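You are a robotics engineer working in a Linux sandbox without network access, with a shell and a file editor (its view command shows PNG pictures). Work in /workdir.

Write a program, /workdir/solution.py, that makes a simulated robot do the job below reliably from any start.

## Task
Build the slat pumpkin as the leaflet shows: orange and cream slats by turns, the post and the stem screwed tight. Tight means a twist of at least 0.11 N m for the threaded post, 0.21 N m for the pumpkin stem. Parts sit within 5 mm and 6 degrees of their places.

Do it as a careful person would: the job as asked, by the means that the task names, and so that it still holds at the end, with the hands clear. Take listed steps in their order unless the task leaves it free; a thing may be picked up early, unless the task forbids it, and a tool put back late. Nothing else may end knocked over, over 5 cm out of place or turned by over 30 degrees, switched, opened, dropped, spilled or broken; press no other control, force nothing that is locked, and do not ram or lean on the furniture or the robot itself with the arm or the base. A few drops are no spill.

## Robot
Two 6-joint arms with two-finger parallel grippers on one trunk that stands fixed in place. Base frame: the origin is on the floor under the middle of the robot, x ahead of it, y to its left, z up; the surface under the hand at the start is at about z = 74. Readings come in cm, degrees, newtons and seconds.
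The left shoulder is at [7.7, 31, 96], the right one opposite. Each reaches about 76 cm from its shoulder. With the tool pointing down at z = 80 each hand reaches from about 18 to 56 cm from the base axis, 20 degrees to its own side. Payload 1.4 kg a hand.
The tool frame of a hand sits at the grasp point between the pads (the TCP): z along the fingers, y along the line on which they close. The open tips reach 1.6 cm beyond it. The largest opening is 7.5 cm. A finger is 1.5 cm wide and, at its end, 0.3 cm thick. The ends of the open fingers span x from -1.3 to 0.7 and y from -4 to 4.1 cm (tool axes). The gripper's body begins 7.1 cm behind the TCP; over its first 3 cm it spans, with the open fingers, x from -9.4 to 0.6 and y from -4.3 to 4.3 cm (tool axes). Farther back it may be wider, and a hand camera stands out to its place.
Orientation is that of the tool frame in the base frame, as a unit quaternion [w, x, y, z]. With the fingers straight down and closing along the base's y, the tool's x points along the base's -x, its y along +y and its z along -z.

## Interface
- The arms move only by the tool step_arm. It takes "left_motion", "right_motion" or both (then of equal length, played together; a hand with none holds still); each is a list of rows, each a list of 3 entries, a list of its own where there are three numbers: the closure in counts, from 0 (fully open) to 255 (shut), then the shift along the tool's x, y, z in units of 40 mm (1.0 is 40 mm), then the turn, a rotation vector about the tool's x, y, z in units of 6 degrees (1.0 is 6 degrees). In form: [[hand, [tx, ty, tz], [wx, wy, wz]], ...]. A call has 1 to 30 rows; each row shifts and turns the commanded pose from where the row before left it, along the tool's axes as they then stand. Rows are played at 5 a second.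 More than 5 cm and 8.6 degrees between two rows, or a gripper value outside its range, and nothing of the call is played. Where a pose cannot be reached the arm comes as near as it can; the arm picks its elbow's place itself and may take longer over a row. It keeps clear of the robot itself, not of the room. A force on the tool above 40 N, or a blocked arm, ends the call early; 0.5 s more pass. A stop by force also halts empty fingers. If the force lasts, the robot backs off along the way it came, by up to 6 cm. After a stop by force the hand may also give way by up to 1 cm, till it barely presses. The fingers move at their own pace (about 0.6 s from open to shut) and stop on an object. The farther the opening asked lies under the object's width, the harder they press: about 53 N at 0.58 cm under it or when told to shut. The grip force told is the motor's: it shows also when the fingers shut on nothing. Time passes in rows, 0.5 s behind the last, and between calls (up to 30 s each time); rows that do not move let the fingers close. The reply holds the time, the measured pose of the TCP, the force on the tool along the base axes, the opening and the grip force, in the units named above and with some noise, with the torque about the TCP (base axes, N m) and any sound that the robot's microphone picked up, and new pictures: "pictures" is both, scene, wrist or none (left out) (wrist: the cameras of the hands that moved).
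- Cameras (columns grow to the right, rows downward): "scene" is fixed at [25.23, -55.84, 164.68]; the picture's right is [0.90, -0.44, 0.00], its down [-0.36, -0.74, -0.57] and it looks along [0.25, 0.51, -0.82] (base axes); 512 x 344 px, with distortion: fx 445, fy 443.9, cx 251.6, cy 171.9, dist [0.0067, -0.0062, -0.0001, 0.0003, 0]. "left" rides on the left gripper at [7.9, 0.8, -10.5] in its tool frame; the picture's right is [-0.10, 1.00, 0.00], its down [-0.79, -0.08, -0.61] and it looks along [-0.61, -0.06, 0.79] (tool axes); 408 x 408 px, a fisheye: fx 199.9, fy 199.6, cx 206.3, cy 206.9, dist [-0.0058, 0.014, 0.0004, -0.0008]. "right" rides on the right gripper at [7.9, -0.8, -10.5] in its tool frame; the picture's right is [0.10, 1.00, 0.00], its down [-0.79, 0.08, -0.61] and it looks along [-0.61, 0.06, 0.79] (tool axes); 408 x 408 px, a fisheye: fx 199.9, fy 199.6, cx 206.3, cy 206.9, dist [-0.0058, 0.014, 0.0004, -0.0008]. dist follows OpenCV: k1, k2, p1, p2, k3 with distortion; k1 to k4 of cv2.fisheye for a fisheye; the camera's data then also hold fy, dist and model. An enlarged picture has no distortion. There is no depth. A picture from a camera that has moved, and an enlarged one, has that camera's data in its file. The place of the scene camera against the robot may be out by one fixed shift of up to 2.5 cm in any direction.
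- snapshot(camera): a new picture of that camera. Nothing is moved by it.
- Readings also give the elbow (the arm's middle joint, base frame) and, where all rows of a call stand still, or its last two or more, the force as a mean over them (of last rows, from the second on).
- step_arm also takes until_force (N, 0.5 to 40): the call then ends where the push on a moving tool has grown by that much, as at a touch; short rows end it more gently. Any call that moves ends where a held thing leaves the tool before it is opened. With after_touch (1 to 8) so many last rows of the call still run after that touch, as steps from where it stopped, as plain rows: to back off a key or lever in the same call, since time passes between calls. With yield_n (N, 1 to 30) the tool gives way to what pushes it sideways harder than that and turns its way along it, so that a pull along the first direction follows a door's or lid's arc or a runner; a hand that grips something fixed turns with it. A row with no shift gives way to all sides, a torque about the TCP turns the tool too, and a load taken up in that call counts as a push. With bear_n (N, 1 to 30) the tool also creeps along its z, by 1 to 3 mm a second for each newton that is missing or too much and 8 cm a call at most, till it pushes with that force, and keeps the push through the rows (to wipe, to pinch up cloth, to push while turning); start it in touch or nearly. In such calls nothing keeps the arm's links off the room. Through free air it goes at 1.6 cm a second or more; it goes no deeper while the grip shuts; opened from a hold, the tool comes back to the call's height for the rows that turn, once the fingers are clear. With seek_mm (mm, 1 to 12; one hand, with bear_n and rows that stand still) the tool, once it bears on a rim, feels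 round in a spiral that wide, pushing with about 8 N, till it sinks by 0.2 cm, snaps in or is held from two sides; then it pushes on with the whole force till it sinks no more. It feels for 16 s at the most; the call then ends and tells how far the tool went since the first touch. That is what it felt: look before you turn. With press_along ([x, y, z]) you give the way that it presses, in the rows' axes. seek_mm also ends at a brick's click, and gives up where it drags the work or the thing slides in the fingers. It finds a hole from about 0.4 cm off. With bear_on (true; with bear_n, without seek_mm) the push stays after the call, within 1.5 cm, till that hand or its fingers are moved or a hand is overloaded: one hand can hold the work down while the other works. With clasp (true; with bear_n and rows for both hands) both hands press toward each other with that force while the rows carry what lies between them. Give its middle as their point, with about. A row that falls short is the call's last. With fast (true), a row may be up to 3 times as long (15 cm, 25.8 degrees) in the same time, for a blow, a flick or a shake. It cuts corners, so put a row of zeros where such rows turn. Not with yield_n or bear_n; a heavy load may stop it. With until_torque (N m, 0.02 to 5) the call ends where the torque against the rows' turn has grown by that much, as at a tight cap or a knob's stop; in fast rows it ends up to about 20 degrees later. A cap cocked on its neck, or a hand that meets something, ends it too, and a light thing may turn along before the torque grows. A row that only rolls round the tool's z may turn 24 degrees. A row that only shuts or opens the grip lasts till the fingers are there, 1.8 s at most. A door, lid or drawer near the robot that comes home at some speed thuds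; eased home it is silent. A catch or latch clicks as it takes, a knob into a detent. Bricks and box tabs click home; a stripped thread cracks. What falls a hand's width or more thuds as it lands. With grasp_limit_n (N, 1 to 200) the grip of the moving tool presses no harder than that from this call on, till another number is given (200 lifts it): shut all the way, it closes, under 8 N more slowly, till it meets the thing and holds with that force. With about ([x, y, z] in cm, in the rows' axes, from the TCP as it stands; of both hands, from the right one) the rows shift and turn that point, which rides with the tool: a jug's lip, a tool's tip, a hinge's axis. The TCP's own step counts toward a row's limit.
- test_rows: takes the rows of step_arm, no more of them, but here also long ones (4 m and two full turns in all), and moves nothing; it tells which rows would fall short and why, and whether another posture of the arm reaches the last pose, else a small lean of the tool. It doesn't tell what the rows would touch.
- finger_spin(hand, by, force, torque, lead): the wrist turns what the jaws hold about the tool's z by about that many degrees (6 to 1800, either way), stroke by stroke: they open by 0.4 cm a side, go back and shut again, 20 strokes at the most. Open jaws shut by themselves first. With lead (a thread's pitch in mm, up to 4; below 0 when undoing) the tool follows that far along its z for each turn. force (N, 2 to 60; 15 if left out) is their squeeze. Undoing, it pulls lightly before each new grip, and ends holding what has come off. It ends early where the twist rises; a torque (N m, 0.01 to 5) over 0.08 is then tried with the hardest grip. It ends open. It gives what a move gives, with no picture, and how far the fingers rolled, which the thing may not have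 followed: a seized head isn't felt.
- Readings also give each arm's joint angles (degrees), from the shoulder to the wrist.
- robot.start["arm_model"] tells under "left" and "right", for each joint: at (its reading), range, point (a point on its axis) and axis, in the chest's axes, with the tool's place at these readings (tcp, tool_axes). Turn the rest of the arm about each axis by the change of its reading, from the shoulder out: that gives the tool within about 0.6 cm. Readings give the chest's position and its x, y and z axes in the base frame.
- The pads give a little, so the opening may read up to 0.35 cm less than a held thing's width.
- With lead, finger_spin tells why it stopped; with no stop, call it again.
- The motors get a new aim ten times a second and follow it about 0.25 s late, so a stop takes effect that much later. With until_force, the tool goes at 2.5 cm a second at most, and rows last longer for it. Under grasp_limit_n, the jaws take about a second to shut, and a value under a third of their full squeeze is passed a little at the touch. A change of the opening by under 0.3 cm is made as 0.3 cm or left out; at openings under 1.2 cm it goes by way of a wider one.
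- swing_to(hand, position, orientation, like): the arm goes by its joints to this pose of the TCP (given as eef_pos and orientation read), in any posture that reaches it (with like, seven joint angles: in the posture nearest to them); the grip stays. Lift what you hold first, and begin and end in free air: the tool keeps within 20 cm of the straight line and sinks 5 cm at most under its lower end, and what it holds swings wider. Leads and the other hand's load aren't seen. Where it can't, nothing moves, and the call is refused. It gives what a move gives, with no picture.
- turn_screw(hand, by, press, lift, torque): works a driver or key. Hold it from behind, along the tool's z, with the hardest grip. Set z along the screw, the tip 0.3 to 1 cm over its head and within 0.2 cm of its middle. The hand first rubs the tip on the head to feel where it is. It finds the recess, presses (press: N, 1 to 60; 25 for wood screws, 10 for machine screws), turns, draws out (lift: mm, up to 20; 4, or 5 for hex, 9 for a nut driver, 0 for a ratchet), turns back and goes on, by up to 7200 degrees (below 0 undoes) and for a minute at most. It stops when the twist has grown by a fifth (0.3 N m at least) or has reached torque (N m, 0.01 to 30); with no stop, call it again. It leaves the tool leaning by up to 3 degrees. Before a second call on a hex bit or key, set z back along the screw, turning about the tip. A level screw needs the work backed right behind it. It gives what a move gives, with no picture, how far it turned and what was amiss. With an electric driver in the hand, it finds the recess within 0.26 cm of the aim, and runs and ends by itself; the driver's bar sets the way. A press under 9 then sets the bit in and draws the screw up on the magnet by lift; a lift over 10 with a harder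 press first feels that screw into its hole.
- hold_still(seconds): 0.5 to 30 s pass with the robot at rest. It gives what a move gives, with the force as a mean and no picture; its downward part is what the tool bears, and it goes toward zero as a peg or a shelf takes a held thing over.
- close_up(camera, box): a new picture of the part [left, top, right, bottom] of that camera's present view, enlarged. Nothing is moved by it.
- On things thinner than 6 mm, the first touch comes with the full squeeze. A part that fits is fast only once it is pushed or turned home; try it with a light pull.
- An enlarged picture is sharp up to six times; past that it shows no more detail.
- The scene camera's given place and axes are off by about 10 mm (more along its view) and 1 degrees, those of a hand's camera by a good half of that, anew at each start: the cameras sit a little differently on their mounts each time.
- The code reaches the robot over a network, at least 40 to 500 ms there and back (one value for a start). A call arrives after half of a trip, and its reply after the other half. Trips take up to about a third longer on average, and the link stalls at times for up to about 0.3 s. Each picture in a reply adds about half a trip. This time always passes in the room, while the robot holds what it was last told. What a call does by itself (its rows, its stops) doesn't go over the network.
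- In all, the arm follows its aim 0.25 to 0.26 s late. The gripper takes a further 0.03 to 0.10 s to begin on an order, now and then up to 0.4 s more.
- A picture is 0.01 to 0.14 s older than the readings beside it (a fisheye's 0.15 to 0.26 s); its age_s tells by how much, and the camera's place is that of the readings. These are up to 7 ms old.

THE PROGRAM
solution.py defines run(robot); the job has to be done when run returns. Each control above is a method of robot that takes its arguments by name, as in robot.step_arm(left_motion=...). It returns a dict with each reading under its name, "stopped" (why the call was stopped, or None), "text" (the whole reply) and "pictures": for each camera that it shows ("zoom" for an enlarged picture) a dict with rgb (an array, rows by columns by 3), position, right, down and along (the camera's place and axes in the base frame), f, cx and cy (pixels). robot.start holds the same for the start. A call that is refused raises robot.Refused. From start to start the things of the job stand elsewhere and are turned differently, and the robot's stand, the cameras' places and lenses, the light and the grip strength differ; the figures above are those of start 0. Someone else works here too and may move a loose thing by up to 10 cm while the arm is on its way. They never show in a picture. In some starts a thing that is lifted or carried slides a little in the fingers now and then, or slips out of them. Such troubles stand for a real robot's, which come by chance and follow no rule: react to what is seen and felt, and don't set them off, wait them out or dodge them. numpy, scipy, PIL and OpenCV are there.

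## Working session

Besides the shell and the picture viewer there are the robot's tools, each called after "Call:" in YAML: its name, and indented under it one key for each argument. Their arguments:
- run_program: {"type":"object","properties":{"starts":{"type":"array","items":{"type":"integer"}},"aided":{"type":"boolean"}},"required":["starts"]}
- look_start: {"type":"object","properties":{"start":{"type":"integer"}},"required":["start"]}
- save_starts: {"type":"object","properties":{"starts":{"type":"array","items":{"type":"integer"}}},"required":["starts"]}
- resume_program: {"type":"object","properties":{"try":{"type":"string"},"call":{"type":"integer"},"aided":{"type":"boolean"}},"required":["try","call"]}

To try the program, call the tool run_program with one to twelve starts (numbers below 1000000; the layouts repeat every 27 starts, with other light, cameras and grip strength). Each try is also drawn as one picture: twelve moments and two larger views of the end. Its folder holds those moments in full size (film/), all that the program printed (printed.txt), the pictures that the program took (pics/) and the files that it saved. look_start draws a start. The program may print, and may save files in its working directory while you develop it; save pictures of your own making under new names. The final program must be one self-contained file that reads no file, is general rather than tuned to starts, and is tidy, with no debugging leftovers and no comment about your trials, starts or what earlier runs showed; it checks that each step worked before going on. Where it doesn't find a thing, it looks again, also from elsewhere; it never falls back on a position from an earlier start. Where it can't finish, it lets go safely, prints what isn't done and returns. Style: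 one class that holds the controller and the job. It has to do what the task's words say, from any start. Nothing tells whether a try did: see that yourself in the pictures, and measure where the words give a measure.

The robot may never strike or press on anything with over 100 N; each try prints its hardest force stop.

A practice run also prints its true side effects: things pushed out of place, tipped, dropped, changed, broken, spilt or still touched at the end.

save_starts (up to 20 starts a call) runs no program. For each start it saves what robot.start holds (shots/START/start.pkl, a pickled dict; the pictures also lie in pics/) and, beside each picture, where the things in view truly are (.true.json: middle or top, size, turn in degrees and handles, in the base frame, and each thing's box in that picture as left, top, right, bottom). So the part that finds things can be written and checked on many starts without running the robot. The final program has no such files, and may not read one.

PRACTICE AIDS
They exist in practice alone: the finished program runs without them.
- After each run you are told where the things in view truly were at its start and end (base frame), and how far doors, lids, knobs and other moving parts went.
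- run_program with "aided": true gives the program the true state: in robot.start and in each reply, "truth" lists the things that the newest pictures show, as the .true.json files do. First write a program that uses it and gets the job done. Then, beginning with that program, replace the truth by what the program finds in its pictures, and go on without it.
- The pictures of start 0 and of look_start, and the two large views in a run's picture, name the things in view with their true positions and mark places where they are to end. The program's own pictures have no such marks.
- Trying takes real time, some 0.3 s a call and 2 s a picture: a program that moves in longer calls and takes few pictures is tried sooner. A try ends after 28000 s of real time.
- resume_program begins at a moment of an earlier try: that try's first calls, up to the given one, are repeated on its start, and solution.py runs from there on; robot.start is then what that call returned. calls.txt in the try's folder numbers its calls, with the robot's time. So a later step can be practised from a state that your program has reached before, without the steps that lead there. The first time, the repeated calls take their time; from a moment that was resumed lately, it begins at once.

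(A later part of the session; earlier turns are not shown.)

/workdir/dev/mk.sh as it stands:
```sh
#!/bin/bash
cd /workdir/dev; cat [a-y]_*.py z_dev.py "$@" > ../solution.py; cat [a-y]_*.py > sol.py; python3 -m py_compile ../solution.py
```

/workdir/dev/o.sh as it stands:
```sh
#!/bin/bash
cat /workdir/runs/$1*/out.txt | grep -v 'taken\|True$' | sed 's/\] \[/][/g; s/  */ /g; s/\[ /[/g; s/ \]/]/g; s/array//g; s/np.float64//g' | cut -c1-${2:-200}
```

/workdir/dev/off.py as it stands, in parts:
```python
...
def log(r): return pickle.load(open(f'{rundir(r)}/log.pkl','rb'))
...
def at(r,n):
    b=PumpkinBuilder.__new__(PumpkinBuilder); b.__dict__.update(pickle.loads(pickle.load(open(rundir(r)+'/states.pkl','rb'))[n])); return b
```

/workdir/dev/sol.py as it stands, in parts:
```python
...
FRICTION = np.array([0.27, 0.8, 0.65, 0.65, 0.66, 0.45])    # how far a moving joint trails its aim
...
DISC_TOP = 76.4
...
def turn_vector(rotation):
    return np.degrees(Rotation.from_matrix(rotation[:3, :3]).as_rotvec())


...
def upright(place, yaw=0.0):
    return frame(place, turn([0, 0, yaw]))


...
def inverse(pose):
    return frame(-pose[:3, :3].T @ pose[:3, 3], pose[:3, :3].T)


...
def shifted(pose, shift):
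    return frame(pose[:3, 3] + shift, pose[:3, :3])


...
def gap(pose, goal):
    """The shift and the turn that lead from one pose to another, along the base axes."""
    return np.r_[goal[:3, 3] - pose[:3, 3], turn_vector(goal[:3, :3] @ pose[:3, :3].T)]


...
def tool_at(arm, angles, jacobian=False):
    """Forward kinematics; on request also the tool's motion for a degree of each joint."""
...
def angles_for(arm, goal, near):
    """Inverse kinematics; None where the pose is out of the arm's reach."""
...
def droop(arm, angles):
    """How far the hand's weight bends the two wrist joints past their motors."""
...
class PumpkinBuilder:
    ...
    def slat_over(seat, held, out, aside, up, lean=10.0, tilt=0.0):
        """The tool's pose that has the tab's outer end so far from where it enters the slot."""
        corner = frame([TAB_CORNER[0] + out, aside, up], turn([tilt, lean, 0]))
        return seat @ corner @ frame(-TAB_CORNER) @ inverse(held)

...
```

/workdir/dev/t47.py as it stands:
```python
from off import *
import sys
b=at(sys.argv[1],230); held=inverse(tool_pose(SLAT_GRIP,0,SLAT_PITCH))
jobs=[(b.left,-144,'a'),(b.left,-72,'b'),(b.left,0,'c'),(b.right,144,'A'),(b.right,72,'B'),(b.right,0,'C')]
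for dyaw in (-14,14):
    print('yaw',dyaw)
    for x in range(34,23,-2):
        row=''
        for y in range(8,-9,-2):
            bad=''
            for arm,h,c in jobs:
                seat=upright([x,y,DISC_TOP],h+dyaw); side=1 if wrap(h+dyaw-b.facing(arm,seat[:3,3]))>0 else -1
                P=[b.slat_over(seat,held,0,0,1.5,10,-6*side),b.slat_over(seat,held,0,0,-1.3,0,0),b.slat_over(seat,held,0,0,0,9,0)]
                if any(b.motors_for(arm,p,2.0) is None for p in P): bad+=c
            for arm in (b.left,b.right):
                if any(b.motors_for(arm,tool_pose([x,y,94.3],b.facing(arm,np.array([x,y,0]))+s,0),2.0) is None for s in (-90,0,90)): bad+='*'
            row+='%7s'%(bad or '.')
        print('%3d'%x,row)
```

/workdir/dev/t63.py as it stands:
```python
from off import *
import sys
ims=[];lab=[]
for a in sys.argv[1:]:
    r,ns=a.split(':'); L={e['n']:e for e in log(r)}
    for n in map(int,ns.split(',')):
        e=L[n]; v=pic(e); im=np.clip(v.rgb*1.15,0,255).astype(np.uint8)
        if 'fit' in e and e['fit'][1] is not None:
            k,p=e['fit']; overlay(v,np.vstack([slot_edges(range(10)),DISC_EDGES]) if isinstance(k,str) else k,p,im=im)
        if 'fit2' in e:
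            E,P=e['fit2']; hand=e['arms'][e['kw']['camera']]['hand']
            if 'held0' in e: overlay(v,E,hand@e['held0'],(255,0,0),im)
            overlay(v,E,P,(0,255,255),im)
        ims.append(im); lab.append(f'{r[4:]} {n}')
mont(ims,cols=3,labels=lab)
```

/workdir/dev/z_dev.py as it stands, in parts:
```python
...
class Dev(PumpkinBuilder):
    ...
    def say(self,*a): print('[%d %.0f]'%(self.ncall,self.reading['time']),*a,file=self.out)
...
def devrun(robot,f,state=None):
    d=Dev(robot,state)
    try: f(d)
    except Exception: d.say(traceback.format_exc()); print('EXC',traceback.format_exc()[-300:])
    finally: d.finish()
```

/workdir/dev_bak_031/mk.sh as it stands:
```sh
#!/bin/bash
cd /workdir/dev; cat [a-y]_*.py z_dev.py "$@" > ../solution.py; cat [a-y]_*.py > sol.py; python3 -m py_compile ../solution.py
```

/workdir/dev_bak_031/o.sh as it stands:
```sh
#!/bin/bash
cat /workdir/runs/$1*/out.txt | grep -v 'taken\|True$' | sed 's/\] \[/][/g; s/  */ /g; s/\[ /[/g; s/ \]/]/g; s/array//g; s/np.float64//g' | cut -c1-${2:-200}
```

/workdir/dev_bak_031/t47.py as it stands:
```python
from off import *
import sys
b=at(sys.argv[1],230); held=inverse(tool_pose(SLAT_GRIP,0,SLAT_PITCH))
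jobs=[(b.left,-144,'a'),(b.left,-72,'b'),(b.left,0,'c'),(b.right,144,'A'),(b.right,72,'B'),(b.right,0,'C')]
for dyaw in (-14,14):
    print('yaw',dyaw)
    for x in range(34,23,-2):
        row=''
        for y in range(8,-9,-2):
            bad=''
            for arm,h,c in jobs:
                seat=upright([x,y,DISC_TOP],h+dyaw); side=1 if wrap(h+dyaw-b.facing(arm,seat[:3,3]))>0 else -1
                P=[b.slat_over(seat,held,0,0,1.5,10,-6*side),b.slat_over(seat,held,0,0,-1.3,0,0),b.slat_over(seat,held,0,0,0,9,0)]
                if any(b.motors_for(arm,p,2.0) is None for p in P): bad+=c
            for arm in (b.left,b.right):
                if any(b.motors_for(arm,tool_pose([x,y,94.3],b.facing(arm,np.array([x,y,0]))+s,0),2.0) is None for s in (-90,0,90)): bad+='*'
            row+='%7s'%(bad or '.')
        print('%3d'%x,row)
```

```bash
cd /workdir/dev; for s in 16 3 26; do echo == $s; ./o.sh 033_start$s 150 | tail -62; done
```

```text
== 16
[531 819] disc (([28.55, -0.51, 76.54]), ([-0.02, 0.01, 2.17]))
[542 839] PICKED left cream 0.22 [45.44 27.07 76.] 0.51 [0.04 0. -0.05]
[542 839] SLOT 6 left -142
[544 845] held True tab [0.55 0.01 -0.38] -2.8 T [0.18 0.19 -0.47] 11 10
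[545 845] disc (([28.46, -0.45, 76.56]), ([-0.05, 0.03, 2.67]))
[547 848] disc (([28.45, -0.85, 76.59]), ([-0.24, -0.01, 2.29]))
[548 850] . [-0.25 0.23 1.22][5.7 10.3 -0.4] F [-0.1 0.3 0.4]
[549 852] . [0.02 0.09 0.41][5.8 9.6 0.2] F [-0.2 0.4 -2.8]
[550 852] . [-0.24 0.19 1.18][5.9 10. -0.1] F [-0.1 -0.2 2.3]
[551 854] . [-0.07 0.29 0.1][6.2 9.6 0.1] F [-0.7 1.2 -6.3]
[552 856] . [-0.01 0.19 0.09][6. 9.6 -0.1] F [-0.5 0.1 -7.1]
[553 857] . [-0.05 0.09 0.03][6. 9.6 -0.] F [-0.3 -0.5 -6.7]
[554 858] . [-0.06 0. 0.04][5.9 9.7 -0.1] F [-0.1 -1.1 -6.8]
[555 859] . [-0.07 -0.16 0.03][5.6 9.7 0.] F [0. -1.5 -7.]
[556 860] . [-0.1 -0.31 -0.][5.5 9.7 -0.1] F [0.2 -2. -6.9]
[557 861] . [-0.12 -0.46 -0.02][5.2 9.8 0.1] F [0.3 -2.4 -7.2]
[558 863] . [0.17 -0.13 0.02][5.7 9.3 -0.] F [0.8 0.6 -8.6]
[559 864] . [0.25 -0.06 -0.01][0.1 8.8 -0.] F [1. -0.7 -3.4]
[560 867] . [0.13 -0.02 -1.26][-0.3 -0.1 0.5] F [1.2 0.5 -5.9]
[561 868] . [0.05 0. -1.29][-0.3 -0.2 0.4] F [0.6 0.4 -7.2]
[568 875] disc (([28.45, -0.47, 76.51]), ([-0. , 0. , 2.68]))
[578 892] PICKED left cream 0.25 [45.44 35.27 76.] 0.51 [-0.03 0. 0.01]
[578 892] SLOT 8 left -69
[580 896] held True tab [0.71 -0.08 -0.05] -4.1 T [0.23 -0.05 -0.36] 5 10
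[581 896] disc (([28.54, -0.35, 76.47]), ([-0.02, 0. , 2.81]))
[583 899] disc (([28.43, -0.11, 76.34]), ([0.01, 0.01, 2.64]))
[584 902] . [0.37 0.4 1.26][5.9 9.4 0.4] F [0.1 -0.1 1.5]
[585 903] . [0.38 0.35 0.48][6.2 9.1 0.1] F [-0. 0.2 0.6]
[586 904] . [0.38 0.32 1.12][6.3 8.4 0.1] F [-1. -0.7 0.8]
[587 906] . [0.44 0.41 0.19][6.5 8.1 0.4] F [-0.6 0.4 -3.9]
[588 908] . [0.24 0.3 1.3][6.5 7.7 -0.] F [-1.2 -0.8 1.5]
[589 910] . [0.42 0.38 0.39][6.8 7.3 0.3] F [-0.9 0.3 -4.1]
[590 911] . [0.16 0.16 1.48][6.5 6.8 0.3] F [-1.6 -1.1 2.5]
[591 914] . [0.36 0.24 0.59][6.7 6.3 0.6] F [-1.3 0.2 -3.]
[592 915] . [0.19 0.13 2.31][6.5 6.3 -0.] F [-1.5 -0.7 2.]
[593 918] . [0.33 0.32 1.16][6.9 5.5 0.5] F [-1.6 0. -2.8]
[594 919] . [0.35 -0.07 0.92][6.7 5.7 0.3] F [-1.3 -0.8 -3.4]
[595 921] . [0.48 -0.21 0.46][6.2 5.6 0.3] F [-0.1 -0.6 -3.]
[596 922] . [1.62 -0.09 1.53][-0.4 6.9 -0.2] F [0.1 -0.4 -1.7]
[597 926] . [0.32 0.32 0.71][0.4 -0.5 -0.4] F [1.3 -0.1 -3.6]
[598 927] . [0.26 0.33 0.69][0.2 -0.7 -0.3] F [0.5 -0.2 -4.5]
[605 934] top (([28.51, -0.14, 91.68]), ([-0.13, 0.03, 2.55]))
[607 937] top (([28.47, -0.18, 91.67]), ([0.09, -0.02, 2.57]))
[607 937] Traceback (most recent call last):
 File "solution.py", line 1681, in devrun
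 try: f(d)
 ~^^^
 File "solution.py", line 1686, in job
 d.say('STEP',name); d.keep(); step()
 ~~~~^^
 File "solution.py", line 1560, in <lambda>
 ('the cream slats', lambda: self.fit_slats('cream')),
 ~~~~~~~~~~~~~~^^^^^^^^^
 File "solution.py", line 1541, in fit_slats
 self.persist(self.check_slat, arm, slot)
 ~~~~~~~~~~~~^^^^^^^^^^^^^^^^^^^^^^^^^^^^
 File "solution.py", line 1128, in persist
 return action(*arguments)
 File "solution.py", line 1523, in check_slat
 raise RuntimeError('a slat does not stand in its slot')
RuntimeError: a slat does not stand in its slot

== 3
[420 815] . [-0.16 0.19 1.23][-5.5 10.2 0.3] F [0.2 -0.3 0.1]
[421 817] . [0.01 -0.14 0.62][-6. 9.8 0.1] F [-0.4 -1.2 -4.8]
[422 818] . [-0.37 -0.13 1.3][-6. 10.4 0.2] F [-0.1 0.4 2.]
[423 820] . [-0.13 -0.25 0.15][-6.2 9.9 0.] F [-0.6 -1.9 -7.1]
[424 822] . [0.04 -0.14 0.11][-6.1 9.6 -0.1] F [-0.4 -0.8 -7.8]
[425 823] . [0.05 -0.07 0.09][-5.9 9.5 -0.3] F [-0.2 -0.3 -7.6]
[426 824] > right hand out of reach, approached as far as the arm can: row 1 (row 1: the arm would meet the robot's body; short by 0.3 cm and 1.0 degr
[426 824] . [0.05 -0.06 0.09][-5.9 9.5 -0.3] F [0. 0. 0.]
[427 825] > right hand out of reach, approached as far as the arm can: row 1 (row 1: the arm would meet the robot's body; short by 2.0 cm and 4.0 degr
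[427 825] . [0.05 -0.06 0.09][-5.9 9.5 -0.3] F [0. 0. 0.]
[428 826] > right hand out of reach, approached as far as the arm can: row 1 (row 1: the arm would meet the robot's body; short by 2.3 cm and 5.0 degr
[428 826] . [0.05 -0.05 0.08][-5.9 9.5 -0.3] F [0. 0. 0.]
[429 828] > right hand out of reach, approached as far as the arm can: row 1 (row 1: the arm would meet the robot's body; short by 2.6 cm and 6.0 degr
[429 828] . [0.04 -0.04 0.08][-5.9 9.5 -0.3] F [0. 0. 0.]
[430 828] > right hand out of reach, approached as far as the arm can: row 1 (row 1: the arm would meet the robot's body; short by 0.9 cm and 2.0 degr
[430 828] . [0.04 -0.04 0.08][-5.9 9.5 -0.3] F [0. 0. 0.]
[431 830] > right hand out of reach, approached as far as the arm can: row 1 (row 1: the arm would meet the robot's body; short by 1.4 cm and 7.0 degr
[431 830] . [0.04 -0.01 0.06][-5.9 9.5 -0.4] F [0. 0. 0.]
[432 831] > right hand out of reach, approached as far as the arm can: row 1 (row 1: the arm would meet the robot's body; short by 1.2 cm and 4.0 degr
[432 831] . [0. 0.07 0.03][-5.8 9.6 -0.3] F [0. 0. 0.]
[433 832] > right hand out of reach, approached as far as the arm can: row 2 (row 2: the arm would meet the robot's body; short by 0.4 cm and 1.0 degr
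[433 832] . [-0.08 0.41 -0.51][-5.1 9.8 -0.2] F [0. 0. 0.]
[433 832] INSERT 1 False
[438 839] held True tab [-0.04 -0.01 0.09] -0.3 T [0.39 -0.04 -0.53] 11 8
[439 839] disc (([26.84, -0.1 , 76.55]), ([0.29, 0.1 , 10.]))
[441 844] disc (([26.4 , -0.05, 76.48]), ([0.48, 0.35, 10.08]))
[442 846] . [-0.22 1.31 1.11][-3.6 10. -0.4] F [0.1 -1.2 -0.4]
[443 848] . [-0.26 0.11 0.32][-5.3 10. 0.3] F [-0.4 -0.9 -2.3]
[444 849] . [-0.22 -0.5 1.23][-5.8 10.1 0.1] F [0.4 1. 4.]
[445 852] . [0.19 -0.39 0.33][-5.6 9.4 0.2] F [-0.6 -2.5 -7.9]
[446 853] . [-0.3 -0.27 2.14][-5.5 9.8 0.4] F [-0.6 -1. -1.6]
[447 856] . [-0.38 -0.27 0.55][-5.5 9.8 0.2] F [-1. -2.4 -7.1]
[448 857] . [-0.36 -0.26 2.75][-5.7 9.9 0.2] F [-0.1 -0.6 -0.4]
[449 860] . [-0.35 -0.14 0.93][-5.6 9.9 -0.1] F [-0.7 -2. -6.]
[450 861] . [-0.32 -0.36 3.4][-5.4 10. 0.] F [0.2 -0.4 0.6]
[451 864] . [-0.14 -0.3 1.84][-5.8 9.9 0.1] F [-0.8 -2.1 -6.3]
[452 865] . [-0.12 1.11 1.32][-3.6 9.9 -0.5] F [-0.5 -1.2 -6.1]
[453 867] . [0.06 1.24 1.15][-3.3 9.6 -0.4] F [0.8 -1.5 -7.]
[454 869] . [0.64 1.7 3.23][1.4 7.6 0.3] F [0.5 -0.4 -5.1]
[455 872] . [0.92 1.37 1.98][1.4 -1.4 0.1] F [0.6 -1.5 -8.1]
[456 874] . [0.6 1.87 1.51][2.3 -1.4 -0.] F [0.1 -1.2 -7.6]
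[463 882] disc (([26.86, -0.11, 76.56]), ([0.02, 0.03, 9.96]))
[465 886] disc (([26.85, -0.11, 76.55]), ([0.01, 0.04, 9.95]))
[465 886] Traceback (most recent call last):
 File "solution.py", line 1681, in devrun
 try: f(d)
 ~^^^
 File "solution.py", line 1686, in job
 d.say('STEP',name); d.keep(); step()
 ~~~~^^
 File "solution.py", line 1559, in <lambda>
 ('the orange slats', lambda: self.fit_slats('orange')),
 ~~~~~~~~~~~~~~^^^^^^^^^^
 File "solution.py", line 1541, in fit_slats
 self.persist(self.check_slat, arm, slot)
 ~~~~~~~~~~~~^^^^^^^^^^^^^^^^^^^^^^^^^^^^
 File "solution.py", line 1128, in persist
 return action(*arguments)
 File "solution.py", line 1523, in check_slat
 raise RuntimeError('a slat does not stand in its slot')
RuntimeError: a slat does not stand in its slot

== 26
[465 768] held True tab [0. 0.01 0.02] -0.7 T [0.24 0.15 -0.25] 10 10
[466 768] disc (([28.68, -0.47, 76.52]), ([-0. , -0.01, -35.92]))
[468 772] disc (([28.84, -0.19, 76.36]), ([0.08, -0. , -36.02]))
[469 774] . [-0.11 0.22 1.24][5.8 10.3 -0.2] F [0.2 0.5 0.3]
[470 775] . [-0.32 0.22 0.45][6.1 10.2 0.4] F [0.1 0.3 0.2]
[471 776] . [-0.21 0.24 0.88][5.8 10.1 0.] F [0.2 -0.5 1.8]
[472 778] . [-0.2 0.42 0.15][6.4 9.8 0.6] F [-0.2 0.3 -3.4]
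[473 779] . [-0.2 0.04 1.07][5.7 9.8 0.2] F [0.7 -0.4 4.8]
[474 781] . [-0.09 0.14 0.13][6.2 9.6 0.8] F [-0.3 0.4 -3.3]
[475 783] . [0.08 0. 0.09][6.1 9.4 0.7] F [-0.1 -0.7 -3.8]
[476 784] . [0.11 -0.07 0.09][6. 9.3 0.7] F [0. -1.2 -3.8]
[477 785] . [0.16 -0.12 0.07][6. 9.3 0.6] F [0.2 -1.7 -3.8]
[478 786] . [0.18 -0.2 0.05][5.8 9.3 0.8] F [0.3 -2.2 -4.]
[479 788] . [0.18 -0.42 0.02][5.5 9.3 0.9] F [0.4 -2.5 -4.1]
[480 789] . [0.2 -0.46 0.02][5.5 9.3 1.] F [0.5 -3. -4.2]
[481 790] . [0.13 -0.19 0.02][5.9 9.4 0.9] F [1.2 -0.1 -5.5]
[482 791] . [0.2 -0.07 -0.][-0.3 8.7 0.1] F [1.2 -0.5 -2.]
[483 794] . [-0.11 -0.03 -1.22][-0.3 -0. 0.] F [1.4 0.3 -2.4]
[484 795] . [-0.14 -0.07 -1.23][-0.4 -0.1 0.1] F [0.7 0.3 -3.8]
[491 803] disc (([28.25, -0.74, 76.44]), ([-0.03, 0. , -35.82]))
[501 818] PICKED right cream 0.18 [45.18 -20.93 76.] 0.5 [-0.05 0. 0.01]
[501 818] SLOT 3 right 72
[503 821] held True tab [0.2 -0.02 0.01] -0.7 T [0.33 -0.15 -0.22] 6 7
[504 821] disc (([28.65, -0.34, 76.5]), ([0.06, 0.02, -35.92]))
[506 825] disc (([28.76, -0.03, 76.44]), ([0.08, 0.01, -36.08]))
[507 827] . [-0.61 -0.15 0.44][-5.3 10.8 -0.2] F [1. 0.3 5.1]
[508 828] . [-0.09 -0.5 0.78][-6.3 9.9 0.] F [0.4 -0.3 -0.8]
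[509 829] . [-0.16 -0.14 1.5][-6.1 9.6 -0.4] F [-0.1 0.6 0.2]
[510 831] . [0.69 -0.28 0.73][-6.5 8.4 0.] F [-0.5 -0.6 -6.9]
[511 832] . [-0.14 -0.08 2.69][-6.5 8.4 -0.2] F [-0.8 0.1 -3.1]
[512 835] . [-0.16 -0.19 1.42][-6.6 8.5 0.1] F [-0.5 -0.6 -7.1]
[513 836] . [-0.02 -0.05 4.22][-6.4 8.5 0.] F [-0.4 -0. -2.9]
[514 839] . [-0.2 -0.04 2.84][-6.5 8.6 0.2] F [-0.7 -1. -8.8]
[515 841] . [-0.28 0.01 6.52][-6.3 8.9 -0.] F [-0.8 -0.2 -4.2]
[516 843] . [-0.27 -0.08 5.27][-6.3 8.8 0.2] F [-0.2 -0.7 -5.3]
[517 844] . [0.03 0.75 5.1][-4.9 8.3 0.8] F [-0. -0.1 -5.2]
[518 846] . [1.89 0.37 4.96][-5.3 5.2 0.6] F [0.3 -0.1 -4.]
[519 848] . [2.75 0.77 10.53][-0.4 3.1 0.6] F [-0.1 -0.1 -7.6]
[520 852] . [1.37 0.43 8.8][-0.4 -1.9 0.8] F [0.6 -0.1 -3.9]
[521 853] . [0.88 0.38 8.59][-0.3 -1.2 0.6] F [0.1 0.1 -4.7]
[523 855] > heard: thud
[527 859] disc (([28.47, -0.77, 76.31]), ([-0.02, 0. , -36.18]))
[529 861] disc (([28.55, -0.39, 76.41]), ([-0.01, 0.01, -35.9]))
[529 861] Traceback (most recent call last):
 File "solution.py", line 1681, in devrun
 try: f(d)
 ~^^^
 File "solution.py", line 1686, in job
 d.say('STEP',name); d.keep(); step()
 ~~~~^^
 File "solution.py", line 1560, in <lambda>
 ('the cream slats', lambda: self.fit_slats('cream')),
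 ~~~~~~~~~~~~~~^^^^^^^^^
 File "solution.py", line 1541, in fit_slats
 self.persist(self.check_slat, arm, slot)
 ~~~~~~~~~~~~^^^^^^^^^^^^^^^^^^^^^^^^^^^^
 File "solution.py", line 1128, in persist
 return action(*arguments)
 File "solution.py", line 1523, in check_slat
 raise RuntimeError('a slat does not stand in its slot')
RuntimeError: a slat does not stand in its slot
```

```bash
cd /workdir/dev; python3 t63.py 033_start16:544,547,580,583 033_start26:503,506
```

```text
(no output)
```

View /workdir/m1.png

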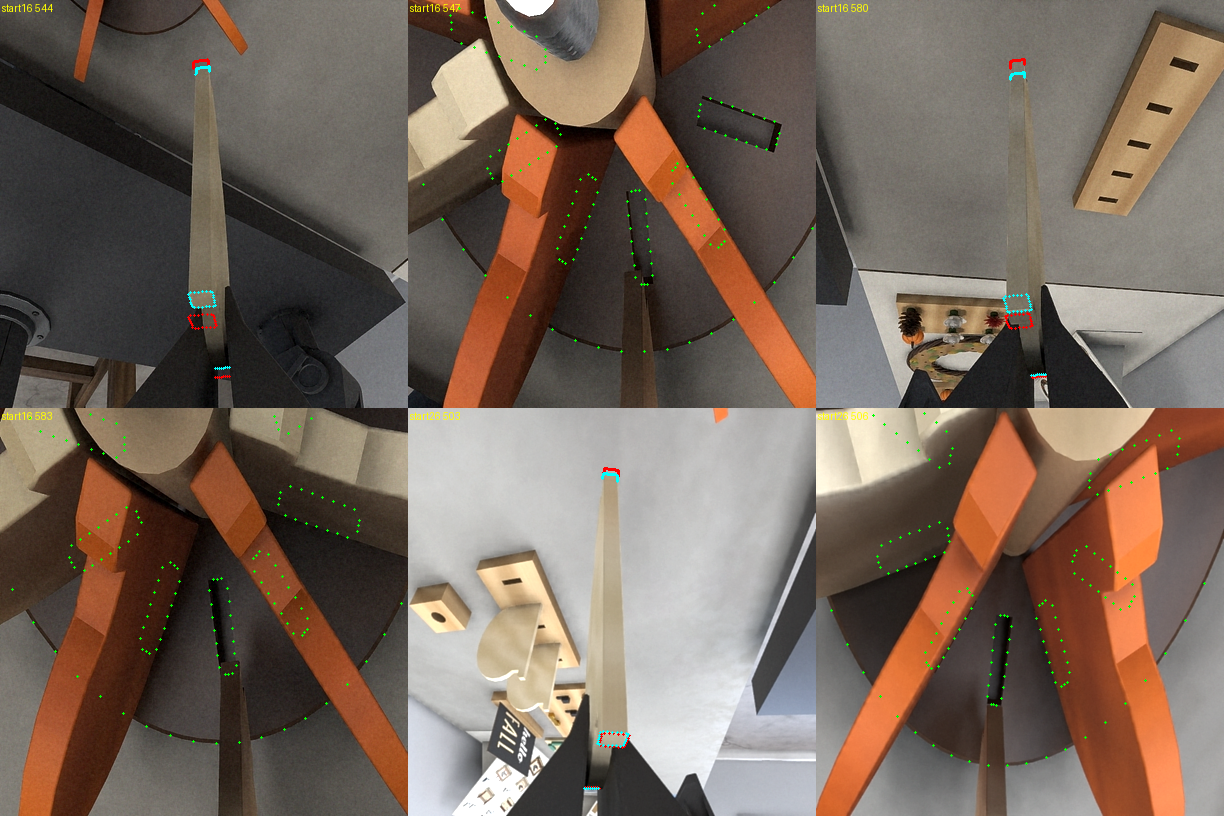

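```bash
cd /workdir/dev; cat > t64.py <<'EOF'
from off import *
r=sys.argv[1]; a,b=int(sys.argv[2]),int(sys.argv[3]); n=sys.argv[4]
for e in log(r):
    if a<=e['n']<=b and e['control']=='step_arm':
        s=at(r,e['n']); A=getattr(s,n)
        print(e['n'],len(e['kw'].get(n+'_motion',[])),'q',A.motors.round(1),'aim-q',(A.aim-A.motors),'way',A.way.astype(int),'dev',gap(tool_at(A,A.aim-A.way*FRICTION),tool_at(A,A.motors))[:3])
EOF
python3 t64.py 033_start26 498 516 right; python3 t64.py 033_start3 412 447 right
```

```text
498 1 q [12.5 41.8 75.6 48.1 96.8 12.5] aim-q [-0.35  0.57  0.96 -1.16  0.28 -0.15] way [-1  1  1 -1  1  1] dev [-0.08 -0.02 -0.04]
499 2 q [12.4 41.8 75.6 48.  96.8 12.5] aim-q [-0.32  0.57  0.92 -1.1   0.29 -0.14] way [-1  1  1 -1  1  1] dev [-0.07 -0.04 -0.06]
500 5 q [12.7 41.  71.  53.8 96.5 12.3] aim-q [ 0.18 -1.44 -0.66  0.74 -0.45 -0.34] way [ 1 -1 -1  1 -1 -1] dev [-0.08  0.11 -0.5 ]
501 8 q [15.1 20.4 67.3 78.1 97.3 15.3] aim-q [ 0.53 -0.91 -0.77  0.61  1.09  0.15] way [ 1 -1 -1  1  1  1] dev [-0.03 -0.03 -0.13]
502 15 q [ 54.2  41.3  36.5  82.3  86.8 -16.2] aim-q [ 0.33 -0.14  0.5  -0.27 -0.53 -0.66] way [ 1  1 -1  1 -1 -1] dev [-0.01 -0.01 -0.26]
505 10 q [ 54.7  58.3  37.   81.   88.6 -16.7] aim-q [ 0.1   0.22  1.22 -0.65  0.34 -0.17] way [ 1  1 -1  1  1 -1] dev [0.02 0.07 0.34]
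507 7 q [ 56.3  43.9  66.7  64.9  93.9 -16. ] aim-q [ 0.47 -1.57 -0.31 -0.06  1.01  0.39] way [ 1 -1  1 -1  1  1] dev [-0.13 -0.29 -0.97]
508 2 q [ 56.5  43.4  66.8  64.   94.6 -16.4] aim-q [ 0.24 -0.79  1.43 -1.36  0.32 -0.13] way [ 1 -1  1 -1  1 -1] dev [0.13 0.01 0.37]
509 1 q [ 56.7  42.4  66.9  64.8  94.3 -15.6] aim-q [ 0.32 -0.34  0.66  0.48 -0.66  0.24] way [ 1 -1  1  1 -1  1] dev [ 0.01 -0.02  0.34]
510 8 q [ 56.9  42.9  68.   62.   94.3 -16. ] aim-q [ 0.12  1.3   2.26 -1.28 -0.68 -0.24] way [ 1  1  1 -1 -1 -1] dev [0.25 0.56 1.04]
511 3 q [ 56.5  39.9  68.5  64.4  94.3 -15.8] aim-q [-0.2  -0.07  1.49  0.71 -0.7   0.29] way [-1 -1  1  1 -1  1] dev [0.31 0.38 0.86]
512 10 q [ 56.7  40.5  70.6  61.8  94.2 -16.3] aim-q [ 0.11  1.49  2.08 -1.31 -0.66 -0.12] way [ 1  1  1 -1 -1 -1] dev [0.21 0.49 1.09]
513 3 q [ 56.6  40.2  64.5  68.1  94.2 -15.9] aim-q [-0.27 -0.63  1.64 -0.24 -0.63  0.37] way [-1 -1 -1  1 -1  1] dev [0.34 0.54 1.09]
514 11 q [ 56.6  40.2  67.9  65.   94.2 -16.2] aim-q [-0.25  1.33  2.56 -1.8  -0.61 -0.22] way [-1  1  1 -1 -1 -1] dev [0.27 0.38 1.19]
515 5 q [ 56.5  40.6  58.7  74.1  94.2 -15.9] aim-q [-0.39  0.73  0.84  0.18 -0.63  0.19] way [-1  1 -1  1 -1  1] dev [0.12 0.38 0.57]
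516 9 q [ 56.4  40.2  62.   71.   94.1 -16.3] aim-q [-0.29 -0.62  2.69 -1.74 -0.53 -0.29] way [-1 -1  1 -1 -1 -1] dev [0.2  0.36 1.  ]
412 2 q [-6.2 29.  95.7 27.3 88.6 -4.1] aim-q [ 0.15  0.78  0.12 -0.11 -0.29  0.16] way [ 1  1  1 -1 -1  1] dev [-0.06  0.24 -0.23]
413 5 q [-6.4 27.3 91.8 33.5 88.8 -4.2] aim-q [-0.2  -1.2  -0.79  0.66  0.49 -0.4 ] way [-1 -1 -1  1  1 -1] dev [-0.13 -0.09 -0.38]
414 8 q [-8.   6.3 83.4 62.8 87.6 -5.4] aim-q [-0.32 -0.73 -1.2   0.76 -0.31 -0.78] way [-1 -1 -1  1 -1 -1] dev [-0.11  0.17 -0.25]
415 28 q [ 75.7  21.5  63.5  80.9  77.6 -74.5] aim-q [ 0.23  0.02  0.45  0.45 -0.49 -0.57] way [ 1  1 -1  1 -1 -1] dev [0.   0.34 0.01]
418 10 q [ 76.3  25.4  92.8  53.   80.  -73.9] aim-q [ 0.08  1.19  0.39  0.22 -0.93  0.08] way [ 1  1  1 -1  1  1] dev [0.39 0.16 0.2 ]
420 5 q [ 72.2  17.  105.5  44.8  78.8 -79.1] aim-q [-0.28 -0.77  0.09 -0.54 -0.67 -0.36] way [-1 -1  1 -1 -1 -1] dev [-0.08 -0.24 -0.25]
421 4 q [ 72.2  17.6 106.3  42.9  78.5 -78.9] aim-q [-0.22  0.97  0.76 -0.91 -0.36  0.36] way [-1  1  1 -1 -1  1] dev [-0.06 -0.01  0.14]
422 1 q [ 72.   17.  105.4  44.5  79.2 -79.3] aim-q [-0.32 -0.5  -0.74  0.48  0.22 -0.39] way [-1 -1 -1  1  1 -1] dev [ 0.07 -0.11  0.14]
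423 8 q [ 72.1  17.9 107.1  41.6  78.7 -79. ] aim-q [-0.35  1.41  1.03 -1.39 -0.57  0.22] way [-1  1  1 -1 -1  1] dev [-0.09  0.01  0.51]
424 3 q [ 72.2  17.9 107.1  41.6  78.4 -78.7] aim-q [-0.3   1.69  1.47  0.99 -1.25  0.62] way [-1  1  1 -1 -1  1] dev [0.56 1.21 1.08]
425 3 q [ 72.1  17.9 107.2  41.7  78.3 -78.6] aim-q [-0.19  1.78  1.59  1.96 -1.52  0.84] way [-1  1  1 -1 -1  1] dev [0.86 1.65 1.24]
426 3 q [ 72.1  17.9 107.2  41.7  78.3 -78.6] aim-q [0. 0. 0. 0. 0. 0.] way [-1  1  1 -1 -1  1] dev [-0.1  -0.23 -0.8 ]
427 3 q [ 72.1  17.9 107.2  41.7  78.3 -78.6] aim-q [0. 0. 0. 0. 0. 0.] way [-1  1  1 -1 -1  1] dev [-0.1  -0.23 -0.8 ]
428 3 q [ 72.1  17.9 107.2  41.7  78.3 -78.6] aim-q [0. 0. 0. 0. 0. 0.] way [-1  1  1 -1 -1  1] dev [-0.1  -0.23 -0.79]
429 3 q [ 72.1  17.9 107.2  41.7  78.3 -78.6] aim-q [0. 0. 0. 0. 0. 0.] way [-1  1  1 -1 -1  1] dev [-0.1  -0.23 -0.79]
430 4 q [ 72.1  17.9 107.2  41.7  78.3 -78.6] aim-q [0. 0. 0. 0. 0. 0.] way [-1  1  1 -1 -1  1] dev [-0.1  -0.23 -0.79]
431 3 q [ 72.1  17.9 107.2  41.7  78.3 -78.6] aim-q [0. 0. 0. 0. 0. 0.] way [-1  1 -1  1 -1 -1] dev [-0.    0.02 -0.24]
432 15 q [ 72.1  17.9 107.3  41.7  78.4 -78.6] aim-q [0. 0. 0. 0. 0. 0.] way [-1  1  1 -1 -1 -1] dev [-0.06 -0.17 -0.78]
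433 3 q [ 72.1  18.4 107.8  41.4  78.4 -78.7] aim-q [0. 0. 0. 0. 0. 0.] way [-1  1  1 -1 -1 -1] dev [-0.07 -0.18 -0.78]
434 3 q [ 72.1  18.5 107.8  41.3  78.4 -78.7] aim-q [ 0.01 -0.05  0.    0.07 -0.01 -0.  ] way [-1  1  1 -1 -1 -1] dev [-0.05 -0.16 -0.8 ]
435 3 q [ 72.   18.4 105.7  46.6  78.2 -78.5] aim-q [ 0.49 -2.15 -1.04 -0.75  0.94  0.31] way [ 1 -1 -1  1  1  1] dev [-0.25 -0.98 -1.13]
436 7 q [ 71.   16.6  75.3  83.3  76.5 -78.3] aim-q [ 0.76 -1.85  0.34 -2.06  0.98  0.31] way [-1  1 -1  1 -1  1] dev [-0.04 -0.57 -1.21]
437 4 q [ 75.9  23.2  63.9  82.2  77.4 -73.5] aim-q [ 1.1  -2.11  1.4  -3.08  2.15  0.05] way [ 1  1 -1 -1  1  1] dev [ 0.11 -0.1  -1.11]
440 10 q [ 76.6  21.6  98.4  51.6  81.3 -75.1] aim-q [ 0.81  1.1   0.67 -0.06 -2.02 -0.6 ] way [ 1  1  1 -1  1 -1] dev [ 1.18 -0.    0.28]
442 4 q [ 73.   13.3 110.6  45.3  78.5 -79.3] aim-q [-0.17 -0.8   0.09 -2.16 -0.32 -1.06] way [-1 -1  1 -1 -1 -1] dev [-0.34 -0.95 -0.4 ]
443 6 q [ 73.1  14.4 111.5  42.   78.8 -80.4] aim-q [ 0.24  0.49  0.74 -1.21  0.7   0.02] way [ 1  1  1 -1  1 -1] dev [-0.08 -0.18 -0.19]
444 2 q [ 73.2  14.3 109.3  43.7  79.  -80.1] aim-q [ 0.28 -1.07 -0.11  0.19  0.54  0.7 ] way [ 1 -1 -1  1  1  1] dev [0.07 0.08 0.07]
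445 7 q [ 73.3  15.1 110.5  41.9  78.1 -80. ] aim-q [ 0.19  1.05  2.21 -2.85  0.12  0.58] way [ 1  1  1 -1 -1  1] dev [-0.26  0.12  0.72]
446 2 q [ 72.5  13.4 108.2  46.1  78.6 -80.8] aim-q [-0.09 -0.76  1.23 -1.69  0.86 -0.03] way [-1 -1 -1  1  1 -1] dev [0.09 0.08 0.77]
447 9 q [ 72.6  14.7 110.6  42.5  78.5 -80.6] aim-q [ 0.3   0.84  2.39 -2.95  0.93  0.69] way [ 1  1  1 -1  1  1] dev [-0.04  0.09  0.69]
```

```bash
cd /workdir/dev; cat e25.py; cat > e26.py <<'EOF'
import re
def job(d):
    arm=d.right; held=arm.held
    def rows(poses):
        poses=[tool_at(arm,arm.aim)]+poses; out=[]
        for a,b in zip(poses,poses[1:]):
            s=inverse(a)@b; out.append([arm.closure,(s[:3,3]/4).tolist(),(turn_vector(s)/6).tolist()])
        return out
    first=True
    for name,args in (('land',(0,0,-0.4,10,-6)),('home',(0,0,-1.3,0,0)),('hover3',(3,0,1.5,10,0)),('hover4.5',(4.5,0,1.5,10,0)),('high',(3,0,16.6,10,0))):
        for h in (120,132,144,156):
            line=f'{name} h{h}'
            for y in (-3,0,3):
                xs=np.arange(34,19.4,-0.5)
                P=[]
                for x in xs:
                    p=d.slat_over(upright([x,y,DISC_TOP],h),held,*args)
                    links=angles_for(arm,shifted(p,-arm.foot),arm.motors); P.append(tool_at(arm,links-droop(arm,links)-arm.offsets))
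                r=d.robot.test_rows(right_motion=rows(P)); t=r['text']
                if first and 'body' in t: d.say(t[:600]); first=False
                m=re.search(r'rows? (\d+)',t) if 'short' in t or 'reach' in t else None
                line+=f' | y{y}: '+(f"{xs[int(m.group(1))-1]} {'body' if 'body' in t else t[:0]}" if m else 'ok')
            d.say(line)
def run(robot): devrun(robot,job,('033_start3',418))
EOF
./mk.sh e26.py; grep -n "^ *41[5-9]\|^ *420" /workdir/runs/033_start3/calls.txt | cut -c1-150
```

```text
def job(d):
    arm=d.busy; held=d.held
    for k in range(2):
        hand=d.hand(arm)
        d.close_up(arm, carry(hand @ held, SLAT_EDGES[:,0]), 10)
        d.close_up(arm, carry(hand @ held, [[x,y,z] for x,z in ((1.12,11.5),(5.5,13.6)) for y in (-1,1)]), 6)
        d.close_up(arm, carry(hand @ held, [[x, y, 0] for x in (-1.5, 3.8) for y in (-2, 2)]), 6)
        d.call('snapshot',camera=arm.name)
        if k==0: d.travel(arm, d.within_reach(arm, d.slat_over(d.slot_pose(9), held, 3.0, 0, CLEAR-DISC_TOP)))
def run(robot): devrun(robot,job,('031_start16',443))
415:415 808.0 s step_arm
416:416 808.4 s close_up
417:417 809.2 s close_up
418:418 812.5 s step_arm
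419:419 812.9 s close_up
420:420 815.1 s step_arm
```

Call:
resume_program:
  try: "033_start3"
  call: 418
  aided: true

```text
start 3: the program ran to its end; ended at 833 s after 49 calls; force stops 0; side effects: pk slat8 is still touched; picture: runs/034_start3/film.png
truly, at the start (base frame, cm): slotted disc middle [49.1, -3.8, 75.8], turned -23.0 degrees; orange pumpkin slat middle [50.5, 28.7, 81.7], turned 0.0 degrees; cream pumpkin slat middle [50.5, 24.6, 81.7], turned 0.0 degrees; orange pumpkin slat middle [50.5, -26.4, 81.7], turned 0.0 degrees; cream pumpkin slat middle [50.5, 16.4, 81.7], turned 0.0 degrees; orange pumpkin slat middle [50.5, 20.5, 81.7], turned 0.0 degrees; cream pumpkin slat middle [50.5, -22.3, 81.7], turned 0.0 degrees; orange pumpkin slat middle [50.5, 12.3, 81.7], turned 0.0 degrees; cream pumpkin slat middle [50.5, -38.7, 81.7], turned 0.0 degrees; orange pumpkin slat middle [50.5, -34.6, 81.7], turned 0.0 degrees; cream pumpkin slat middle [50.5, -30.5, 81.7], turned 0.0 degrees; leaf cap middle [63.0, -24.6, 75.1], turned -63.0 degrees; threaded post middle [62.5, 15.0, 82.2], turned -90.0 degrees; pumpkin stem middle [65.1, -13.3, 76.4], turned -94.0 degrees; bow tie joiner middle [45.5, 41.9, 75.6], turned -90.0 degrees; bow tie joiner middle [45.5, 48.3, 75.6], turned -90.0 degrees
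truly, at the end (base frame, cm): slotted disc middle [27.8, 1.2, 75.8], turned -136.0 degrees; orange pumpkin slat middle [33.0, 1.9, 82.1], turned 7.0 degrees; cream pumpkin slat middle [50.5, 24.6, 81.7], turned 0.0 degrees; orange pumpkin slat middle [28.6, 6.4, 82.1], turned 80.0 degrees; cream pumpkin slat middle [50.5, 16.4, 81.7], turned 0.0 degrees; orange pumpkin slat middle [30.1, -3.5, 82.1], turned -63.0 degrees; cream pumpkin slat middle [50.5, -22.3, 81.7], turned 0.0 degrees; orange pumpkin slat middle [24.1, -2.5, 82.1], turned -134.0 degrees; cream pumpkin slat middle [50.5, -38.7, 81.7], turned 0.0 degrees; orange pumpkin slat middle [20.0, 5.7, 84.4], turned 152.0 degrees; cream pumpkin slat middle [50.5, -30.5, 81.7], turned 0.0 degrees; leaf cap middle [63.0, -24.6, 75.1], turned -63.0 degrees; threaded post middle [27.8, 1.2, 84.1], turned 176.0 degrees; pumpkin stem middle [65.1, -13.3, 76.4], turned -94.0 degrees; bow tie joiner middle [45.5, 41.9, 75.6], turned -90.0 degrees; bow tie joiner middle [45.5, 48.3, 75.6], turned -90.0 degrees
EXC          ~~~~~~~^^^^^^^^^^^^^^^^^^^
  File "solution.py", line 136, in tool_at
    for axis, point, change in zip(arm.axes, arm.points, angles - arm.rest):
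                                                         ~~~~~~~^~~~~~~~~~
TypeError: unsupported operand type(s) for -: 'NoneType' and 'float'
```

```bash
cd /workdir/dev; ./o.sh 034_start3 700 | head -30
```

```text
[418 812] right hand would fall short: row 23, 24, 25, 26, 27, 28, 29, 30 (row 23: the arm would meet the robot's body; short by 0.5 cm and 0.0 degrees; no clear posture reaches the last pose from here)
[418 812] land h120 | y-3: 23.0 body | y0: 23.0 body | y3: 23.0 body
[418 812] land h132 | y-3: 24.5 body | y0: 24.5 body | y3: 24.5 body
[418 812] land h144 | y-3: 25.5 body | y0: 25.5 body | y3: 25.5 body
[418 812] land h156 | y-3: 26.0 body | y0: 26.0 body | y3: 26.0 body
[418 812] home h120 | y-3: 21.0 body | y0: 21.0 body | y3: 21.5 body
[418 812] home h132 | y-3: 22.5 body | y0: 22.5 body | y3: 22.5 body
[418 812] home h144 | y-3: 23.0 body | y0: 23.5 body | y3: 23.5 body
[418 812] home h156 | y-3: 24.0 body | y0: 24.0 body | y3: 24.0 body
[418 812] hover3 h120 | y-3: ok | y0: ok | y3: ok
[418 812] hover3 h132 | y-3: ok | y0: ok | y3: ok
[418 812] hover3 h144 | y-3: ok | y0: ok | y3: ok
[418 812] hover3 h156 | y-3: ok | y0: ok | y3: ok
[418 812] hover4.5 h120 | y-3: ok | y0: ok | y3: ok
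[418 812] hover4.5 h132 | y-3: ok | y0: ok | y3: ok
[418 812] hover4.5 h144 | y-3: ok | y0: ok | y3: ok
[418 812] hover4.5 h156 | y-3: ok | y0: ok | y3: ok
[418 812] Traceback (most recent call last):
 File "solution.py", line 1681, in devrun
 try: f(d)
 ~^^^
 File "solution.py", line 1701, in job
 links=angles_for(arm,shifted(p,-arm.foot),arm.motors); P.append(tool_at(arm,links-droop(arm,links)-arm.offsets))
 ~~~~~^^^^^^^^^^^
 File "solution.py", line 164, in droop
 pose, jacobian = tool_at(arm, angles, True)
 ~~~~~~~^^^^^^^^^^^^^^^^^^^
 File "solution.py", line 136, in tool_at
 for axis, point, change in zip(arm.axes, arm.points, angles - arm.rest):
 ~~~~~~~^~~~~~~~~~
```

```bash
cd /workdir/dev; python3 t47.py 033_start26; for r in 033_start6 033_start12 033_start17; do ./o.sh $r 120 | grep -A2 "SLOT\|MOVE" | grep "SLOT\|MOVE\|disc" | cut -c1-90 | awk '{printf "%s | ", $0} /disc/{print ""}' | sed 's/disc (((*\[//; s/\]), (\[.*\]))//' ; done
```

```text
yaw -14
 34   aABC*    BC*     B*     B*     **     **     **   bc**   bc**
 32     BC*     B*     B*      *      *     **     **      *    bc*
 30      B*     B*     B*      *      *      *      *      *     b*
 28      B*     B*      *      *      *      .      .      *      *
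 26      B*      *      *      *      .      .      .      *      *
 24      B*      *      *      *      .      .      .      .      *
yaw 14
 34    ABC*   ABC*    BC*      *     **     **    b**   bA**   bA**
 32    ABC*    BC*      *      *      *     **     **    bA*    bA*
 30     BC*      *      *      *      *      *      *     b*    bA*
 28      B*      *      *      *      *      .      .      *     b*
 26       *      *      *      *      .      .      .      *      *
 24       *      *      *      *      .      .      .      .      *
[321 604] SLOT 7 left -140 | [324 610] 29.28, 0.72, 76.41 | 
[357 666] SLOT 9 left -69 | [360 670] 28.94, 1.17, 76.43 | 
[393 724] SLOT 1 left 3 | [396 727] 29.08, 1.42, 76.37 | 
[429 782] SLOT 3 right 77 | [432 786] 29.18, 1.68, 76.59 | 
[464 839] SLOT 5 right 149 | [467 846] 29.13, 1.75, 76.5 | 
[493 885] MOVE right [28.75 1.31] -30 to 0 | [496 892] 28.69, 1.19, 76.47 | 
[507 911] 28.66, -0.41, 76.41 | 
[507 911] MOVED [28.66 -0.41] 0 | [518 930] SLOT 0 right 0 | [521 932] 28.75, -0.54, 76.36 | 
[556 989] SLOT 2 right 72 | [559 993] 28.85, -0.32, 76.55 | 
[588 1041] SLOT 4 right 144 | [591 1047] 28.71, -0.22, 76.48 | 
[625 1107] SLOT 6 left -143 | [628 1113] 28.01, -0.99, 76.49 | 
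[661 1168] SLOT 8 left -72 | [664 1172] 27.84, -0.76, 76.44 | 
[238 428] MOVE left [28.85 0.15] -14 to 0 | [242 434] 28.81, 0.1 , 76.43 | 
[253 450] 28.79, 0.15, 76.42 | 
[253 450] MOVED [28.79 0.15] 0 | [264 466] SLOT 6 left -144 | [267 472] 28.68, -0.04, 76.47 | 
[300 524] SLOT 8 left -74 | [303 528] 28.09, 0.23, 76.48 | 
[337 579] SLOT 0 left -5 | [340 582] 27.61, -0. , 76.33 | 
[373 633] SLOT 2 right 69 | [376 637] 27.78, -0.14, 76.4 | 
[406 681] SLOT 4 right 141 | [409 687] 27.84, -0.06, 76.51 | 
[432 718] MOVE right [27.48 -0.36] -1 to -36 | [435 723] 27.56, -0.33, 76.43 | 
[446 740] 28.59, -0.08, 76.41 | 
[446 740] MOVED [28.59 -0.08] -36 | [457 755] SLOT 1 right 0 | [460 757] 28.52, -0.34, 76.31 | 
[493 804] SLOT 3 right 70 | [496 808] 28.38, -0.69, 76.4 | 
[525 851] SLOT 5 right 142 | [528 857] 28.42, -0.64, 76.49 | 
[562 910] SLOT 7 left -144 | [565 916] 28.26, -0.8 , 76.54 | 
[604 974] SLOT 9 left -72 | [607 978] 28.3 , -0.59, 76.48 | 
[245 434] MOVE left [28.7 -0.21] -16 to 0 | [249 440] 28.75, -0.03, 76.49 | 
[260 456] 28.82, 0.4 , 76.46 | 
[260 456] MOVED [28.82 0.4] 0 | [271 472] SLOT 6 left -144 | [274 478] 28.65, 0.38, 76.48 | 
[306 527] SLOT 8 left -72 | [309 531] 28.01, 0.67, 76.48 | 
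[341 578] SLOT 0 left 0 | [344 581] 28.13, 0.8 , 76.33 | 
[378 633] SLOT 2 right 74 | [381 637] 28.17, 0.92, 76.45 | 
[429 706] SLOT 4 right 149 | [432 712] 27.59, 1.43, 76.47 | 
[455 743] MOVE right [26.79 1.1] 7 to 36 | [458 749] 26.86, 0.93, 76.42 | 
[469 766] 28.29, -0.2 , 76.42 | 
[469 766] MOVED [28.29 -0.2] 37 | [480 783] SLOT 9 right 1 | [483 785] 28.37, -0.36, 76.36 | 
[542 869] SLOT 1 right 69 | [545 872] 28.77, -1. , 76.44 | 
[594 943] SLOT 3 right 141 | [597 949] 28.81, -0.88, 76.47 | 
[629 998] SLOT 5 left -146 | [632 1004] 28.42, -1.14, 76.56 | 
[667 1056] SLOT 7 left -76 | [670 1060] 28.3 , -0.76, 76.51 | 
```

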